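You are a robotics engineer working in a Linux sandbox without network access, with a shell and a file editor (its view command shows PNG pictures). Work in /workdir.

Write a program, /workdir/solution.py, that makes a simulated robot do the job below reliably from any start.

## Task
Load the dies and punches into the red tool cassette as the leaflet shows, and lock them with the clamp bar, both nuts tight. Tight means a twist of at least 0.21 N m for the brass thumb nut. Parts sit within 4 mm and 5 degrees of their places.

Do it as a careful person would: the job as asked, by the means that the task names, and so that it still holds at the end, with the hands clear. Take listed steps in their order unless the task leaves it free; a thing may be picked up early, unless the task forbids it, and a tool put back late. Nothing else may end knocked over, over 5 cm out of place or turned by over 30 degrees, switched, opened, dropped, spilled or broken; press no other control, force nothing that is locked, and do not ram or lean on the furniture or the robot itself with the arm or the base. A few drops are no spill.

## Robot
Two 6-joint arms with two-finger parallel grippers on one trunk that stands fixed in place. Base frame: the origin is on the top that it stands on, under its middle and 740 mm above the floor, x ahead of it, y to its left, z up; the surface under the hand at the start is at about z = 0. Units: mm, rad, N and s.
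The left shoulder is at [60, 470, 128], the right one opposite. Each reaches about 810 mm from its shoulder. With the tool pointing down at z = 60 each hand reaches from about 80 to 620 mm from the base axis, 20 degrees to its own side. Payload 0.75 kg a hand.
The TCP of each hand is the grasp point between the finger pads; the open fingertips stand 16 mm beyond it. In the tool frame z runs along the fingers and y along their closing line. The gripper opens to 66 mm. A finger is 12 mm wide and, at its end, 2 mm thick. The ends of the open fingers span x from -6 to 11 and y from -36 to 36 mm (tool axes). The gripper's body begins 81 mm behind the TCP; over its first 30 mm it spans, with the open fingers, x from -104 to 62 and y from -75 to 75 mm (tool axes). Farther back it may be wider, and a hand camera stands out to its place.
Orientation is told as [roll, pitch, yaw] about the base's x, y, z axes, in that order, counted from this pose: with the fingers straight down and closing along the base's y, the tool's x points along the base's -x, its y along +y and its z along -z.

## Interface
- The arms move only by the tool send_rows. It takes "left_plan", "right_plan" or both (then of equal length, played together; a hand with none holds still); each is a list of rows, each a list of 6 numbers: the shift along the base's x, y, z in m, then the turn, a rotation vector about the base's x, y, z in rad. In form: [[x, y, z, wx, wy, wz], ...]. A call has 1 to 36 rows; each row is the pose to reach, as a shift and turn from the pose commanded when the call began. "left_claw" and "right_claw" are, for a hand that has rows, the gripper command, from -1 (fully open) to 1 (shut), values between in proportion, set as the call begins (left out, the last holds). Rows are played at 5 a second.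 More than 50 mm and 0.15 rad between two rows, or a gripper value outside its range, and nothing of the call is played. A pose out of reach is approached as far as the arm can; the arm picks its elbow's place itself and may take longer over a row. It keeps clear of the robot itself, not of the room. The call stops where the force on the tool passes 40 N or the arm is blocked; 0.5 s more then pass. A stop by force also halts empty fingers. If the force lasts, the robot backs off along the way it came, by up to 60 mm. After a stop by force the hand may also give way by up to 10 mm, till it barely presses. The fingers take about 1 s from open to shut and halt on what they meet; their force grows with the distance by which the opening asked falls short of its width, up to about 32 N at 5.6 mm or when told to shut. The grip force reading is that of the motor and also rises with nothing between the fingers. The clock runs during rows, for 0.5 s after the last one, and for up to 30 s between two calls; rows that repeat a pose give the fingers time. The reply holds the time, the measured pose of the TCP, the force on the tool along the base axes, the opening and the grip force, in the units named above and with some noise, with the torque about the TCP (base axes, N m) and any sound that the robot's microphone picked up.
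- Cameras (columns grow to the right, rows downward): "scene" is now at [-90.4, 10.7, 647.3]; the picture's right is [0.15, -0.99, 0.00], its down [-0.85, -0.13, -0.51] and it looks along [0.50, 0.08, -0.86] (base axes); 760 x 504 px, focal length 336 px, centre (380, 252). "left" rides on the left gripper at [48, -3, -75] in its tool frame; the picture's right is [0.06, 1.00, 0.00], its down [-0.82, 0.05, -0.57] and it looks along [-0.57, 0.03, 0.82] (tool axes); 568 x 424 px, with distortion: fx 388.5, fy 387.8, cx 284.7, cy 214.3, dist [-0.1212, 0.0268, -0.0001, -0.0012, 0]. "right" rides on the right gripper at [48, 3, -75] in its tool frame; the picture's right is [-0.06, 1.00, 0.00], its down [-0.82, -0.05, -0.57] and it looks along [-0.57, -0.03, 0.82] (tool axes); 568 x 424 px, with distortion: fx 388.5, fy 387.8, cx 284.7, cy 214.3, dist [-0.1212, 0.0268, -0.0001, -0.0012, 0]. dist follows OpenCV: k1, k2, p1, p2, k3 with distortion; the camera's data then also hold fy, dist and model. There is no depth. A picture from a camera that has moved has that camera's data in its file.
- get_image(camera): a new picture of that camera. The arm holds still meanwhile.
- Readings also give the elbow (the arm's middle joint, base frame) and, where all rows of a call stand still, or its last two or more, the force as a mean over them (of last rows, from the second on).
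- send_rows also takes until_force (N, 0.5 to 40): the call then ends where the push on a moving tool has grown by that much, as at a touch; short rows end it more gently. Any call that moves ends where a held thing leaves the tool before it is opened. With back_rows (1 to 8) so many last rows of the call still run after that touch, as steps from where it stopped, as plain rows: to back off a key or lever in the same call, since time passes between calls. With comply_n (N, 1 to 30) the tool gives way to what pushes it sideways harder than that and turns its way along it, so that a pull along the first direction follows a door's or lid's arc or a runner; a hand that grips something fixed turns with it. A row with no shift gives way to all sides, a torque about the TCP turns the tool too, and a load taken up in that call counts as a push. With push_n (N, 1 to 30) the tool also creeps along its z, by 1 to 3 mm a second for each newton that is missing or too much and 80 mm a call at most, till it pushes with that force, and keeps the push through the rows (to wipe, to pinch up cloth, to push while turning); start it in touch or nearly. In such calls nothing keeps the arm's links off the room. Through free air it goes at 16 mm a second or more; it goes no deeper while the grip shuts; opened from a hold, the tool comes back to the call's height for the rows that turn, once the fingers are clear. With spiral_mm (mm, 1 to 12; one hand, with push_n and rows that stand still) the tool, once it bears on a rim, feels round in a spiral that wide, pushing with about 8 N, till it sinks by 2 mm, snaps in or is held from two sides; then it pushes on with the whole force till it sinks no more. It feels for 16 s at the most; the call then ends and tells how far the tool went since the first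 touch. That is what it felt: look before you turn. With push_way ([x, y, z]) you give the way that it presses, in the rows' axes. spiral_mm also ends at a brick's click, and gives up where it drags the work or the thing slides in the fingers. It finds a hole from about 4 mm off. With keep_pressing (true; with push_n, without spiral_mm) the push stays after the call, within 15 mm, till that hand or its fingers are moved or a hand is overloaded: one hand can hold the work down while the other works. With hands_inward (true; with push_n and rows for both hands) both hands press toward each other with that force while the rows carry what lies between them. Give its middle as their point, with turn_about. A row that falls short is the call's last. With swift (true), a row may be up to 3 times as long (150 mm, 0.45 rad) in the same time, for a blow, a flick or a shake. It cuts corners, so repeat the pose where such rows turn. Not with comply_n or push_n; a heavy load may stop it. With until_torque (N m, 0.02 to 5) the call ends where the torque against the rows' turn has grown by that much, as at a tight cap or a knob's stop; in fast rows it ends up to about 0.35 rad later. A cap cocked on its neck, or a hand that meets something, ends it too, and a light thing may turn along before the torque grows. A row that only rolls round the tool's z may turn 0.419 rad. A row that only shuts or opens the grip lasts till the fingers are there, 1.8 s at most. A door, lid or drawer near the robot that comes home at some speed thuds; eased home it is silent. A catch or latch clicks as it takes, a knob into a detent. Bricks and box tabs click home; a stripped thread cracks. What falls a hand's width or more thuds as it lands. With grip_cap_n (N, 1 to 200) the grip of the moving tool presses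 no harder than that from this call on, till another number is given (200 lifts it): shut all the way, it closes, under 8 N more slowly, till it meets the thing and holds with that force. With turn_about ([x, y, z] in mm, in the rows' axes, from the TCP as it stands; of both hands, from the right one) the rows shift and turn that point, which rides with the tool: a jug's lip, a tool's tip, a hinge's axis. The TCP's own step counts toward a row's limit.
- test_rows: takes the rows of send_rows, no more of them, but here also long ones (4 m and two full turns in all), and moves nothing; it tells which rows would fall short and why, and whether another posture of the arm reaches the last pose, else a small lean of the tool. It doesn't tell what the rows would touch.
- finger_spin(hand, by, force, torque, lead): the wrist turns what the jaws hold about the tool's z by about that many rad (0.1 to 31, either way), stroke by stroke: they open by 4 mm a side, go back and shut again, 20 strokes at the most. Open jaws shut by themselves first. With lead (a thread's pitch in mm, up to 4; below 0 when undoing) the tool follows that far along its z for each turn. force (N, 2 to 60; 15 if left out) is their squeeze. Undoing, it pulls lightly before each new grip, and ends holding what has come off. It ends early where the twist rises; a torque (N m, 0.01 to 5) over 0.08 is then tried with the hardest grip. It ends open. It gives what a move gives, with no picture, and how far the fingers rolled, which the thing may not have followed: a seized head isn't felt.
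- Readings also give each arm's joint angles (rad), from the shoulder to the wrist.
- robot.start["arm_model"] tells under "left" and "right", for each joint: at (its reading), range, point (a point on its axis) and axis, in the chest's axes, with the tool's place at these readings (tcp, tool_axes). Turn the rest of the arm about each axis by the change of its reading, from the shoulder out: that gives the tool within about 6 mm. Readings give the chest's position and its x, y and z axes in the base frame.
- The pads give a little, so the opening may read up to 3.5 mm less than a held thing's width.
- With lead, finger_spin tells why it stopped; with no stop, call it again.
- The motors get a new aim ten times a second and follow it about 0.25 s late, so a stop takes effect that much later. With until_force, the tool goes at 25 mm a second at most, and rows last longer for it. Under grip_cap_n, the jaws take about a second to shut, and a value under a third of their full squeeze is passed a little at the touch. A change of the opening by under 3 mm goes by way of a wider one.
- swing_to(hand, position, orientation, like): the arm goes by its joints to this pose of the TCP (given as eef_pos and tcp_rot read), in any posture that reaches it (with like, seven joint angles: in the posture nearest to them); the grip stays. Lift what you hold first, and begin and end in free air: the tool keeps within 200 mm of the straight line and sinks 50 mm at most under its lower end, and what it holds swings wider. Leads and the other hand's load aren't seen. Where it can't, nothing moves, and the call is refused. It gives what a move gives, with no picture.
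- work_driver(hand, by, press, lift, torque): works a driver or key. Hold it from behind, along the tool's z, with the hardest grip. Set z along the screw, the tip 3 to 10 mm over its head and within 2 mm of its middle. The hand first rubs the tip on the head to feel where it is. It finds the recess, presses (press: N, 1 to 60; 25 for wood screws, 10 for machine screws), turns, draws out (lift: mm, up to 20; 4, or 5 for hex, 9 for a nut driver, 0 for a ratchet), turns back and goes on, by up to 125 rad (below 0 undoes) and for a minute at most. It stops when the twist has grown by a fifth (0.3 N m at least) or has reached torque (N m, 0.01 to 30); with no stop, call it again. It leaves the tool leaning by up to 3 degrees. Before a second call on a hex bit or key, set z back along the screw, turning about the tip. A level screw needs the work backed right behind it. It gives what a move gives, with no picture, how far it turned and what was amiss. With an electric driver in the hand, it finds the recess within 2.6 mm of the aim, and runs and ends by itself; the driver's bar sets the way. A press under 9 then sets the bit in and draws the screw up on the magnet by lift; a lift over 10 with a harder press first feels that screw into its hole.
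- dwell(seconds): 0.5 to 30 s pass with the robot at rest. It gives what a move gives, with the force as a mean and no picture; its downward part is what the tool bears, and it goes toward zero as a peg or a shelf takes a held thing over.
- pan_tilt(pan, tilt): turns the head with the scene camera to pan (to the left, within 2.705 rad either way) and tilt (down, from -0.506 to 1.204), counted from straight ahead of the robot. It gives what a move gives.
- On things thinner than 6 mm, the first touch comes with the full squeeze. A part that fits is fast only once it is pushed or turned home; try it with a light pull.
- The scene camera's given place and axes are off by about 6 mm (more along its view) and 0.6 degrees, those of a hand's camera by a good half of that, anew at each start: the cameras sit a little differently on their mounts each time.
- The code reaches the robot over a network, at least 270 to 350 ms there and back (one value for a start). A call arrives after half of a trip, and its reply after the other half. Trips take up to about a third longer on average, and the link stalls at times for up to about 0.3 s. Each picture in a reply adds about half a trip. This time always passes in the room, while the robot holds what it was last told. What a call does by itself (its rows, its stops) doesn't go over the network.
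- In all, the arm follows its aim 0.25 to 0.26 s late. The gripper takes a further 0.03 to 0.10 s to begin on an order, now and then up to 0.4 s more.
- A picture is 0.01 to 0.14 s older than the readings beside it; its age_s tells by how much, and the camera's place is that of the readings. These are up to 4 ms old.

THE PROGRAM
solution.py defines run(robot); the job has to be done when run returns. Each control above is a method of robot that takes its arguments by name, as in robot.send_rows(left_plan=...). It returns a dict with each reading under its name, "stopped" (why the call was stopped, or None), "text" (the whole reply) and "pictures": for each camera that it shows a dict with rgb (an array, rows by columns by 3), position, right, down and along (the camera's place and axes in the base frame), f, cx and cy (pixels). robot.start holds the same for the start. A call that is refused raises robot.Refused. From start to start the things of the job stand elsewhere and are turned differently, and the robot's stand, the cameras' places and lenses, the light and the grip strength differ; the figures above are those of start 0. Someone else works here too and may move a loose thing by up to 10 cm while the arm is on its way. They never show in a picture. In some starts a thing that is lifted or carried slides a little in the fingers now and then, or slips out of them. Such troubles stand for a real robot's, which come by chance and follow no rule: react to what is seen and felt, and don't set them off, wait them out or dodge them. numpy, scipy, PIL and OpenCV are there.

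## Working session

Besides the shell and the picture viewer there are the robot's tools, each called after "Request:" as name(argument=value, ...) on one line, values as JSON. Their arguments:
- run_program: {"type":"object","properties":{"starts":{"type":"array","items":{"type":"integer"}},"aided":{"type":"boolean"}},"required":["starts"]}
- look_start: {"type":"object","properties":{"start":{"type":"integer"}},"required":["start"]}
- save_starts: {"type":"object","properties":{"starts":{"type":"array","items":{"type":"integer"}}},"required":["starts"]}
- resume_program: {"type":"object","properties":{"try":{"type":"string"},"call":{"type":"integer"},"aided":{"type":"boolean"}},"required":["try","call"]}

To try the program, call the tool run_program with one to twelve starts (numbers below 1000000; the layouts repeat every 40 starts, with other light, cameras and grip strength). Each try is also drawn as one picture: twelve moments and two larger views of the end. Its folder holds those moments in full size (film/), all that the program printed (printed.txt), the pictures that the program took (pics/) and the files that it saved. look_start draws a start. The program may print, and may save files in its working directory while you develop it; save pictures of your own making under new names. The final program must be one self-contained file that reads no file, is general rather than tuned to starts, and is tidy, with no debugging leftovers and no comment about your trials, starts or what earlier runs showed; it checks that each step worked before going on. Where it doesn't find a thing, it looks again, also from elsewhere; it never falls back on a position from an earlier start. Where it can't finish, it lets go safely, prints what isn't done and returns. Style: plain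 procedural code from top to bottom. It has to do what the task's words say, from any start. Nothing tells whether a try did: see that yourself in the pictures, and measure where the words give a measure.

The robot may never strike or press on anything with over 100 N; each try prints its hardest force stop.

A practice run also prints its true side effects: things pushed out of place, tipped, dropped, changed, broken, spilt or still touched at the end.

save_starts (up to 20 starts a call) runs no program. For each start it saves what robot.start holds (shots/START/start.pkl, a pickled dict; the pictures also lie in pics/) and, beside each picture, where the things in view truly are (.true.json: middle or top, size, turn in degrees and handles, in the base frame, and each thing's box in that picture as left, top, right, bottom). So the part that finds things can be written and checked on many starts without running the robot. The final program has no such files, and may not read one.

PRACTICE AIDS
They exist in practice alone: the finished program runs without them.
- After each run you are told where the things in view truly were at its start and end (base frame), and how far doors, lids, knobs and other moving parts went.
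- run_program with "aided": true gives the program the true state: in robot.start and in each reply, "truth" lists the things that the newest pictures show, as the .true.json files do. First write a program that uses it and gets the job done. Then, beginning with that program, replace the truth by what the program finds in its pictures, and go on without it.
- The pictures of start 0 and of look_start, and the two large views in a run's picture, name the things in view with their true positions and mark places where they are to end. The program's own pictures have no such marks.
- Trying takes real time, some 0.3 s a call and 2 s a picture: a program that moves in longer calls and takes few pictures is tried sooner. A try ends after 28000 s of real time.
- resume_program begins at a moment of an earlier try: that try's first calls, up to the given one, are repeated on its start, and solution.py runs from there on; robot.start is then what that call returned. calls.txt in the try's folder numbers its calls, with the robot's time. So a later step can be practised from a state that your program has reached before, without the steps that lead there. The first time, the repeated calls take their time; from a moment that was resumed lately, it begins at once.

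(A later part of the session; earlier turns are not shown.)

View /workdir/pics/a.png

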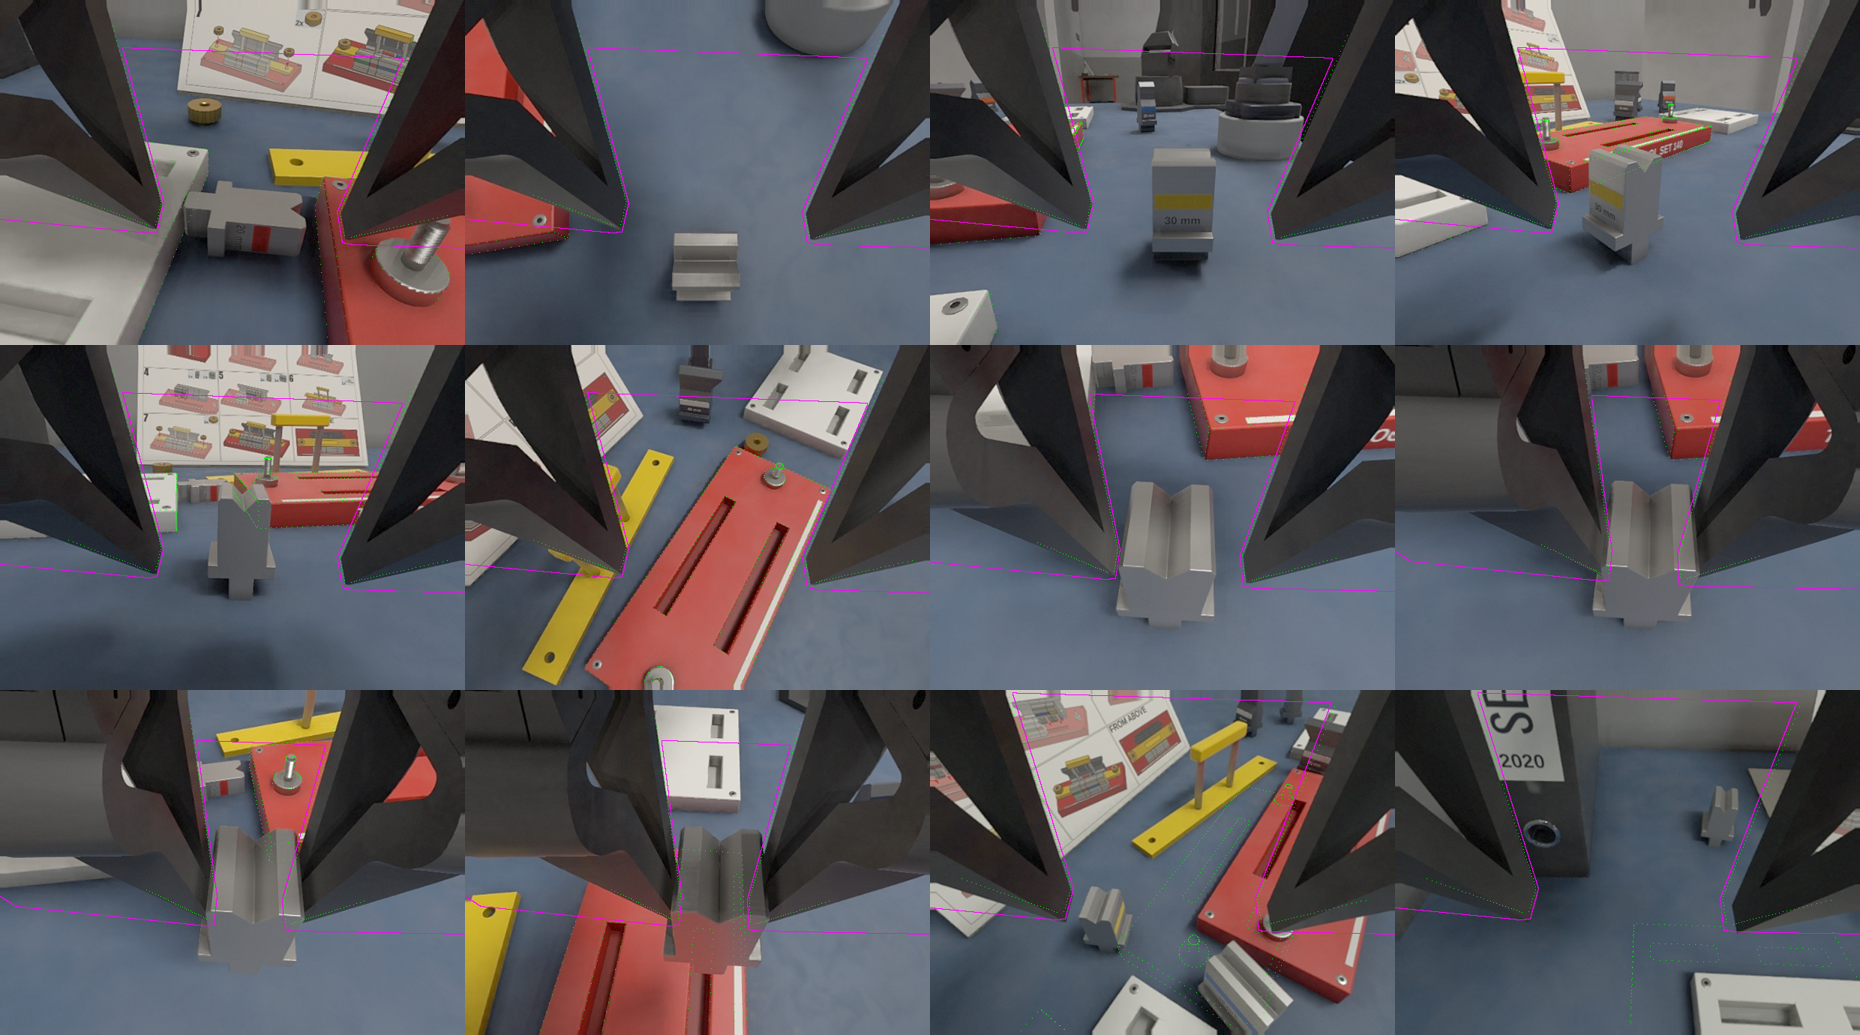

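```bash
cd /workdir; ls; cat build.sh; wc -l src/*.py
```

```text
__pycache__
arm0.py
arm1.py
arm2.py
ba0.py
ba1.py
ba_1.pkl
ba_T.pkl
build.sh
crop.py
dev2.py
devlib.py
dv.py
fr0.py
fr1.py
fr2.pkl
fr2.py
fr3.py
fr4.py
geo.py
grip0.py
grip1.py
kin0.py
main.py
mont.py
old
pics
runs
shots
show_truth.py
show_truth2.py
solution.py
src
start0
surv0.py
t1.py
vis0.py
#!/bin/bash
cd /workdir; cat src/s[0-9].py > main.py
  237 src/s1.py
  179 src/s2.py
  300 src/s3.py
  716 total
```

```bash
cd /workdir; cat src/s1.py
```

```text
"""Loads the dies and punches into the red cassette as the leaflet shows and locks them with the clamp bar.

Poses are 4 x 4 matrices in the base frame (mm, rad).  The program fits edge models of the things to its
pictures, calibrates each arm and hand camera on the fixtures, plans every grasp against what it has seen,
and looks at the result of each step before it goes on.
"""
import cv2
import numpy as np
from numpy.lib.stride_tricks import sliding_window_view
from scipy.spatial import ConvexHull
from scipy.spatial.transform import Rotation

X, Y, Z = 0, 1, 2


class Setback(Exception):
    """A step did not go as planned."""


# ---------------------------------------------------------------------------------------------- frames

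def shift(x=0.0, y=0.0, z=0.0):
    T = np.zeros(np.broadcast(x, y, z).shape + (4, 4)) + np.eye(4)
    T[..., X, 3], T[..., Y, 3], T[..., Z, 3] = x, y, z
    return T


def turn(axis, angle):
    i, j = (axis + 1) % 3, (axis + 2) % 3
    T = np.zeros(np.shape(angle) + (4, 4)) + np.eye(4)
    T[..., i, i] = T[..., j, j] = np.cos(angle)
    T[..., j, i] = np.sin(angle)
    T[..., i, j] = -T[..., j, i]
    return T


def frame(R, p):
    T = np.eye(4)
    T[:3, :3], T[:3, 3] = R, p
    return T


def twist(x):
    """The pose given by a shift and a rotation vector."""
    return frame(cv2.Rodrigues(np.array(x[3:], float))[0], x[:3])


def change(A, B):
    """Shift and rotation vector, along the outer axes, that lead from pose A to pose B."""
    return np.r_[B[:3, 3] - A[:3, 3], Rotation.from_matrix(B[:3, :3] @ A[:3, :3].T).as_rotvec()]


def changed(A, x):
    return frame(twist(x)[:3, :3] @ A[:3, :3], A[:3, 3] + x[:3])


def inv(T):
    return np.linalg.inv(T)


def put(T, points):
    return points @ np.swapaxes(T[..., :3, :3], -1, -2) + (T[..., None, :3, 3] if T.ndim > 2 else T[:3, 3])


def norm(v):
    return np.sqrt((np.asarray(v) ** 2).sum(-1))


def pointing(yaw, pitch):
    """Tool turn with the fingers down, or leaning by `pitch` toward the heading `yaw`."""
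    return turn(Z, yaw) @ turn(Y, np.pi - pitch)


# ------------------------------------------------------------------------------------------------ arms

LOWEST = np.array([-2.9, -1.6, 0.5, -2.9, 0.3, -2.98])
HIGHEST = np.array([2.9, 1.17, 3.0, 2.9, 2.15, 2.98])
UPPER_ARM, UPPER_ARM_BEND = np.hypot(59.55, 300), np.arctan2(59.55, 300)
JOINT_AXES = [Z, Y, Y, Z, Y, Z]
WIDE = 66.0


def new_arm(robot, name, side):
    """The state of one arm; `offsets`, `base` and `mount` are what the calibration corrects."""
    mount = turn(Z, -0.0602 * side) @ shift(48.3, 0, -74.4) @ turn(Y, -0.613) @ turn(Z, -np.pi / 2)
    arm = dict(robot=robot, name=name, side=side, offsets=np.zeros(6), base=shift(60, 470 * side, 128),
               mount=mount, way=np.zeros(6), extra=np.zeros(6), held=None)
    take_readings(arm, robot.start)
    arm['sent'] = arm['read']
    return arm


def joint_frames(base, q):
    a = np.moveaxis(q, -1, 0)
    waist = base @ turn(Z, a[0])
    shoulder = waist @ turn(Y, a[1])
    elbow = shoulder @ shift(59.55, 0, 300) @ turn(Y, a[2])
    roll = elbow @ shift(z=300) @ turn(Z, a[3])
    wrist = roll @ turn(Y, a[4])
    return waist, shoulder, elbow, roll, wrist, wrist @ turn(Z, a[5]) @ shift(z=200)


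def tool_at(arm, q):
    return joint_frames(arm['base'], q)[-1]


def joints_for(base, T):
    """Joint angles (elbow up) for tool poses; NaN where the arm is too short."""
    T = inv(base) @ T
    x, y, z = np.moveaxis(T[..., :3, 3] - 200 * T[..., :3, Z], -1, 0)
    with np.errstate(invalid='ignore'):
        bend = np.arccos((x * x + y * y + z * z - UPPER_ARM ** 2 - 300 ** 2) / (600 * UPPER_ARM))
    waist, elbow = np.arctan2(y, x), bend + UPPER_ARM_BEND
    shoulder = (np.arctan2(np.hypot(x, y), z) - UPPER_ARM_BEND
                - np.arctan2(300 * np.sin(bend), UPPER_ARM + 300 * np.cos(bend)))
    W = turn(Y, -shoulder - elbow) @ turn(Z, -waist) @ T
    return np.stack([waist, shoulder, elbow, np.arctan2(W[..., 1, 2], W[..., 0, 2]),
                     np.arccos(np.clip(W[..., 2, 2], -1, 1)), np.arctan2(W[..., 2, 1], -W[..., 2, 0])], -1)


def joint_margin(arm, q):
    read = q - arm['offsets']
    return np.nan_to_num(np.minimum(read - LOWEST, HIGHEST - read).min(-1), nan=-1)


def take_readings(arm, reply):
    name = arm['name']
    T = frame(Rotation.from_euler('xyz', reply[name + '_tcp_rot']).as_matrix(), reply[name + '_eef_pos'])
    arm['read'] = joints_for(shift(60, 470 * arm['side'], 128), T @ pointing(0, 0))
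    arm['opening'] = reply[name + '_opening']


def posture(arm):
    return arm['read'] + arm['offsets']


def tool(arm):
    return tool_at(arm, posture(arm))


def lag(arm, q, way):
    """How far each joint's command has to lead it, for gravity and for friction in the direction `way`."""
    frames = joint_frames(arm['base'], q)

    def moment(mass, place, joints):
        return mass / 1000 * np.array([np.cross(place - F[:3, 3], [0, 0, -1]) @ F[:3, axis] * (j < joints)
                                       for j, (F, axis) in enumerate(zip(frames, JOINT_AXES))])

    own = (moment(0.8, put(frames[1], np.array([42., 0, 210])), 2)
           + moment(0.9, put(frames[2], np.array([0., 0, 150])), 3)
           + moment(0.9, put(frames[5], np.array([-10., 0, -125])), 5))
    load = moment(arm['held']['mass'], put(frames[5], np.array([0., 0, 20])), 5) if arm['held'] else 0 * own
    gravity = [0, 4.6, 6.3, 0, 0, 0] + own * [0, 23, 0, 138, 76, 0] + load * [0, 70, 60, 900, 260, 0]
    friction = [4.2, 8.0, 6.5, 3.2, 4.0, 2.8] + np.abs(own + load) * [0, 11.5, 0, 0, 0, 0]
    return (friction * way - gravity) / 1000


def send(arm, commands, **options):
    """Plays joint commands as rows; a stop or a row that falls short is a setback."""
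    name, steps = arm['name'], []
    for before, after in zip([arm['sent'], *commands], commands):
        way = change(tool_at(arm, before), tool_at(arm, after))
        largest_turn = 0.13 if np.abs(after - before)[:5].max() > 1e-7 else 0.35
        count = int(max(norm(way[:3]) / 44, norm(way[3:]) / largest_turn, np.abs(after - before).max() / 0.35)) + 1
        steps += list(np.linspace(before, after, count + 1)[1:])
    for part in np.array_split(np.array(steps), (len(steps) + 35) // 36):
        start = joint_frames(np.eye(4), arm['sent'])[-1]
        rows = [(change(start, T) / [1000, 1000, 1000, 1, 1, 1]).tolist() for T in joint_frames(np.eye(4), part)[-1]]
        reply = arm['robot'].send_rows(**{name + '_plan': rows}, **options)
        take_readings(arm, reply)
        arm['sent'] = arm['read'] if reply['stopped'] else part[-1]
        if reply['stopped']:
            raise Setback(reply['stopped'])
        if 'out of reach' in reply['text']:
            swing(arm, posture(arm))
            raise Setback('the %s arm fell short' % name)
    return reply


def follow(arm, path, learn=True):
    """Moves through joint angles.  In free air (`learn`) the error left over corrects the next commands."""
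    commands, before = [], posture(arm)
    for q in path:
        arm['way'] = np.clip(arm['way'] + (q - before) / 0.0008, -1, 1)
        commands.append(q - arm['offsets'] + lag(arm, q, arm['way']) + arm['extra'])
        before = q
    reply = send(arm, np.array(commands + commands[-1:]))
    if learn:
        arm['extra'] = np.clip(arm['extra'] + np.clip(path[-1] - posture(arm), -0.02, 0.02), -0.05, 0.05)
    return reply


def line(arm, start, goal, step):
    """Joint angles along the straight way between two tool poses, `step` mm apart at the most."""
    way = change(start, goal)
    count = int(max(norm(way[:3]) / step, norm(way[3:]) / 0.07)) + 1
    return joints_for(arm['base'], np.array([changed(start, way * (i + 1) / count) for i in range(count)]))


def glide(arm, goal, step=10, learn=True):
    path = line(arm, tool(arm), goal, step)
    if joint_margin(arm, path).min() < -0.06 or np.abs(np.diff(np.r_[[posture(arm)], path], axis=0)).max() > 0.4:
        raise Setback('the %s arm cannot follow a straight way' % arm['name'])
    follow(arm, path, learn)


def miss(arm, goal, depth=16):
    """How far the point `depth` mm along the fingers lies from where it would be at the goal."""
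    return (tool(arm) - goal)[:3] @ [0, 0, depth, 1]


def settle(arm, goal, within=0.7, depth=16, tries=4):
    for _ in range(tries):
        if norm(miss(arm, goal, depth) * [1, 1, 0.5]) < within:
            return
        glide(arm, goal)


def grip(arm, opening, force=200):
    """Sets the opening; at 0 the fingers shut on what lies between them."""
    options = {arm['name'] + '_claw': float(np.clip(1 - opening / 33, -1, 1)), 'grip_cap_n': force}
    send(arm, arm['sent'][None], **options)


def swing(arm, q):
    """Goes to a posture with the robot's own planner, after which the commanded pose is known for sure."""
    read = q - arm['offsets']
    T = joint_frames(shift(60, 470 * arm['side'], 128), read)[-1]
    rot = Rotation.from_matrix((T @ inv(pointing(0, 0)))[:3, :3]).as_euler('xyz')
    like = np.insert(read * np.where(np.array(JOINT_AXES) == Z, -arm['side'], 1), 2, 0)
    reply = arm['robot'].swing_to(hand=arm['name'], position=T[:3, 3].tolist(), orientation=rot.tolist(),
                                  like=like.tolist())
    take_readings(arm, reply)
    arm['sent'] = arm['read'] if reply['stopped'] else read
    arm['extra'] = np.zeros(6)
```

```bash
cd /workdir; cat src/s2.py
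```

```text
# ---------------------------------------------------------------------------------------------- shapes

CASSETTE_TOP, RACK_TOP, SEAT, SLOT_X, SLOT_END, STUD_Y, STUD_TOP = 23.6, 19.3, 9.7, 31.9, 70.8, 118.0, 51.6
BAR_SEAT, NUT_ON_STUD, NUT_SEAT = 31.5, 47.6, 40.1
COLOURS = ['red', 'orange', 'yellow', 'green', 'blue', 'white']
OUTLINE = 8
SHAPES = {}


def box(x0, x1, y0, y1, z0, z1):
    return np.array([(x, y, z) for z in (z0, z1) for x, y in ((x0, y0), (x1, y0), (x1, y1), (x0, y1))], float)


def rim(x, y, z, radius, corners=24):
    a = np.arange(corners) * 2 * np.pi / corners
    return np.c_[x + radius * np.cos(a), y + radius * np.sin(a), np.full(corners, z)]


def cylinder(x, y, z0, z1, radius):
    return np.r_[rim(x, y, z0, radius, 12), rim(x, y, z1, radius, 12)]


def loop(points):
    return [(a, b, np.zeros(3)) for a, b in zip(points, np.roll(points, -1, 0))]


def prism_edges(corners):
    low, high = np.split(np.array(corners, float), 2)
    return loop(low) + loop(high) + [(a, b, np.zeros(3)) for a, b in zip(low, high)]


def round_edges(x, y, z0, z1, radius):
    """The upper rim of a cylinder, and lines on its side that count only where they are its outline."""
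    return loop(rim(x, y, z1, radius)) + [(a, a + [0, 0, z1 - z0], n)
                                          for a, n in zip(rim(x, y, z0, radius), rim(0, 0, 0, 1))]


def hull_shape(solids):
    """A shape made of convex solids, each given by its corners."""
    planes = [np.unique(ConvexHull(s).equations.round(4), axis=0) for s in solids]
    corners = np.concatenate(solids)
    centre = (corners.min(0) + corners.max(0)) / 2
    return dict(planes=np.array([np.resize(p, (max(map(len, planes)), 4)) for p in planes], np.float32),
                solids=solids, corners=corners, centre=centre, radius=norm(corners - centre).max())


def make_shape(solids, edges, colour=None, band=None, spacing=2.5):
    """Adds sample points on the edges and faces; the colour covers all faces, or the sides within the band."""
    shape, random = hull_shape(solids), np.random.default_rng(0)
    samples = []
    for a, b, normal in edges:
        count = max(int(round(norm(b - a) / spacing)), 1)
        samples += [np.r_[a + (b - a) * (i + 0.5) / count, (b - a) / count, normal, -1] for i in range(count)]
    for solid in solids:
        hull = ConvexHull(solid)
        a, b, c = solid[hull.simplices].transpose(1, 0, 2)
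        area = norm(np.cross(b - a, c - a)) / 2
        count = int(area.sum() / (3 * spacing ** 2))
        for i in np.searchsorted(np.cumsum(area) / area.sum(), (np.arange(count) + 0.5) / count):
            p, normal = random.dirichlet([1, 1, 1]) @ [a[i], b[i], c[i]], hull.equations[i, :3]
            painted = colour and (band is None or band[0] + 1 < p[Z] < band[1] - 1 and abs(normal[Y]) > 0.9)
            if distance_to(shape, p[None] + 0.1 * normal)[0] > 0:
                samples.append(np.r_[p, 0, 0, 0, normal, OUTLINE + 1 + COLOURS.index(colour) if painted else OUTLINE])
    samples = np.array(samples)
    shape.update(points=samples[:, :3], along=samples[:, 3:6], normals=samples[:, 6:9],
                 clue=samples[:, 9].astype(int), spacing=spacing, colour=colour)
    return shape


def distance_to(shape, points):
    planes = shape['planes']
    return (planes[..., :3] @ points.T.astype(np.float32) + planes[..., 3:]).max(1).min(0)


def hidden_by(shape, points, eye, skin=0.25):
    """Which points the shape covers as seen from the eye, all in the shape's frame."""
    planes = shape['planes']
    near = planes[..., :3] @ points.T.astype(np.float32) + planes[..., 3:] + skin
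    far = (planes[..., :3] @ eye.astype(np.float32) + planes[..., 3])[..., None] + skin
    with np.errstate(divide='ignore', invalid='ignore'):
        crossing = near / (near - far)
    enters = np.where(near > 0, np.where(far > 0, 9, crossing), 0).max(1)
    leaves = np.where((near <= 0) & (far > 0), crossing, 1).min(1)
    return (enters < leaves).any(0)


def tool_shape(family, length, colour, ear=0.0):
    """A die or punch: x along its length, y across its profile, z up from the bottom of its tang."""
    half = length / 2 - 0.25

    def both_sides(profile):
        return profile + [(-y, z) for y, z in profile[::-1] if y > 0]

    def prism(profile):
        return np.array([(x, y, z) for x in (-half, half) for y, z in profile])

    tang, flange = [(5.05, 0), (6.45, 1.4), (6.45, 13.9)], [(17.85, 13.9), (17.85, 21.8)]
    solids = [prism(both_sides(tang)), prism(both_sides(flange)), box(-half, half, -5, 5, 5, 50)]
    if family == 'die':
        body = [(13, 21.8), (13, 57), (11.2, 58.8), (6, 58.8), (0, 51.9)]
        solids += [prism(body + [(0, 21.8)]) * [1, side, 1] for side in (1, -1)]
    else:
        body = [(13, 21.8), (13, 43.1), (6.9, 53.7), (6.9, 73.65), (0.9, 80.5)]
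        solids += [prism(both_sides(body[:3])), prism(both_sides(body[2:]))]
    back, front = np.split(prism(both_sides(tang + flange + body)), 2)
    front[front[:, Z] > 70, X] += ear
    edges = loop(back) + [(a, b, np.zeros(3)) for a, b in zip(back, front)]
    if ear:
        slope = np.array([(half, 6.9, 57.9), (half + ear, 6.9, 71.4)])
        front = np.r_[front[:8], slope, front[8:12], slope[::-1] * [1, -1, 1], front[12:]]
        solids.append(np.r_[front[8:16], front[8:16] * [0, 1, 1]])
    edges += loop(front) + [(np.array([-half, y, z]), np.array([half, y, z]), np.zeros(3))
                            for y in (-13, 13) for z in (34.8, 43)[:2 if family == 'die' else 1]]
    shape = make_shape(solids, edges, colour, (34.8, 43))
    shape.update(family=family, length=2 * half, ear=ear, mass=length * (0.011 if family == 'die' else 0.0125),
                 weight_at=np.array([0, 0, 31.0 if family == 'die' else 36.0]))
    lying = turn(X, np.radians(98 if family == 'die' else 102))
    shape['rests'] = [np.eye(4), lying, turn(Y, -np.pi / 2)] + ([inv(lying), turn(Y, 1.34)] if ear else [])
    return shape


def build_shapes():
    for length, colour in ((40, 'green'), (20, 'red'), (50, 'blue'), (30, 'yellow')):
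        SHAPES[colour + ' die'] = tool_shape('die', length, colour)
    for length, colour in ((35, 'orange'), (25, 'blue')):
        SHAPES[colour + ' punch'] = tool_shape('punch', length, colour)
    SHAPES['ear punch'] = tool_shape('punch', 40, None, ear=11.75)

    solids = [box(-135, 135, -17.55, 17.55, 0, 7.5), box(-44.2, 44.2, -7.65, 7.65, 79.3, 92)]
    edges = prism_edges(solids[0]) + prism_edges(solids[1])
    for side in (-1, 1):
        solids.append(cylinder(34 * side, 0, 7.5, 79.3, 4.9))
        edges += loop(rim(STUD_Y * side, 0, 7.5, 4.7, 12)) + round_edges(34 * side, 0, 7.5, 79.3, 4.9)[24:]
    SHAPES['clamp bar'] = dict(make_shape(solids, edges, 'yellow', spacing=4), family='bar', mass=0.35,
                               weight_at=np.array([0, 0, 20.0]), rests=[np.eye(4), turn(X, np.radians(96))])

    edges = (round_edges(0, 0, 5.75, 16.7, 14.85) + round_edges(0, 0, 0, 5.75, 8.9) + loop(rim(0, 0, 5.75, 14.85))
             + loop(rim(0, 0, 0, 8.9)) + loop(rim(0, 0, 16.7, 5.05, 12)))
    solids = [cylinder(0, 0, 5.75, 16.7, 14.85), cylinder(0, 0, 0, 5.75, 8.9)]
    SHAPES['nut'] = dict(make_shape(solids, edges, 'yellow'), family='nut', mass=0.06,
                         weight_at=np.array([0, 0, 10.0]), rests=[np.eye(4), turn(X, np.pi)])

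    top = CASSETTE_TOP
    solids = [box(-61.7, 61.7, -141.75, 141.75, 0, top)]
    edges = prism_edges(solids[0]) + loop(box(-59.15, -54, -119.8, 119.8, top, top)[:4])
    for side in (-1, 1):
        y = STUD_Y * side
        solids += [cylinder(0, y, top, BAR_SEAT, 11.9), cylinder(0, y, top, STUD_TOP, 4)]
        edges += loop(box(SLOT_X * side - 6.9, SLOT_X * side + 6.9, -SLOT_END, SLOT_END, top, top)[:4])
        edges += round_edges(0, y, top, BAR_SEAT, 11.9) + round_edges(0, y, BAR_SEAT, STUD_TOP, 4)
    SHAPES['cassette'] = make_shape(solids, edges, 'red', spacing=5)

    solids = [box(-71.85, 71.85, -87.85, 87.85, 0, RACK_TOP)]
    edges = prism_edges(solids[0])
    for x, y in ((-45, -45), (-45, 45), (45, -45), (45, 45)):
        edges += loop(box(x - 7.6, x + 7.6, y - 28, y + 28, RACK_TOP, RACK_TOP)[:4])
    SHAPES['rack'] = make_shape(solids, edges, 'white', spacing=5)

    for side in (-1, 1):
        outline = np.array([(-23.2, 5.8, -40.2), (-2.3, 0, 16.2), (7.6, 0, 15.7), (7.6, 1.9, 15.7), (14, 14.9, -15.2)])
        edges = [(a, b, np.zeros(3)) for a, b in zip(outline[[0, 1, 3]] * [1, side, 1], outline[[1, 2, 4]] * [1, side, 1])]
        cover = np.array([(-3, -0.5, 17.5), (9, -0.5, 17.5), (-3, 3, 17.5), (9.5, 3, 17.5), (-31, 7, -58), (-31, 28, -58),
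                          (19, 17, -15), (19, 2.5, -15), (31, 26, -38), (31, 5, -38), (31, 7, -58), (31, 28, -58)])
        SHAPES['finger', side] = dict(make_shape([outline * [1, side, 1]], edges, spacing=1.2), see_through=True)
        SHAPES['finger cover', side] = hull_shape([cover * [1, side, 1]])
    SHAPES['rail'] = hull_shape([box(-22, 22, -75, 75, -100, -62)])
    SHAPES['pole'] = hull_shape([cylinder(0, 0, 0, 50, 55), cylinder(0, 0, 0, 115, 36), cylinder(0, 0, 0, 520, 23)])
    SHAPES['arm base'] = hull_shape([cylinder(0, 0, 0, 25, 120), cylinder(0, 0, 0, 165, 80),
                                     box(-195, 0, -55, 55, 0, 85)])


def new_thing(kind, T):
    return dict(kind=kind, shape=SHAPES[kind], T=T)


def centre_of(thing):
    return put(thing['T'], thing['shape']['centre'])
```

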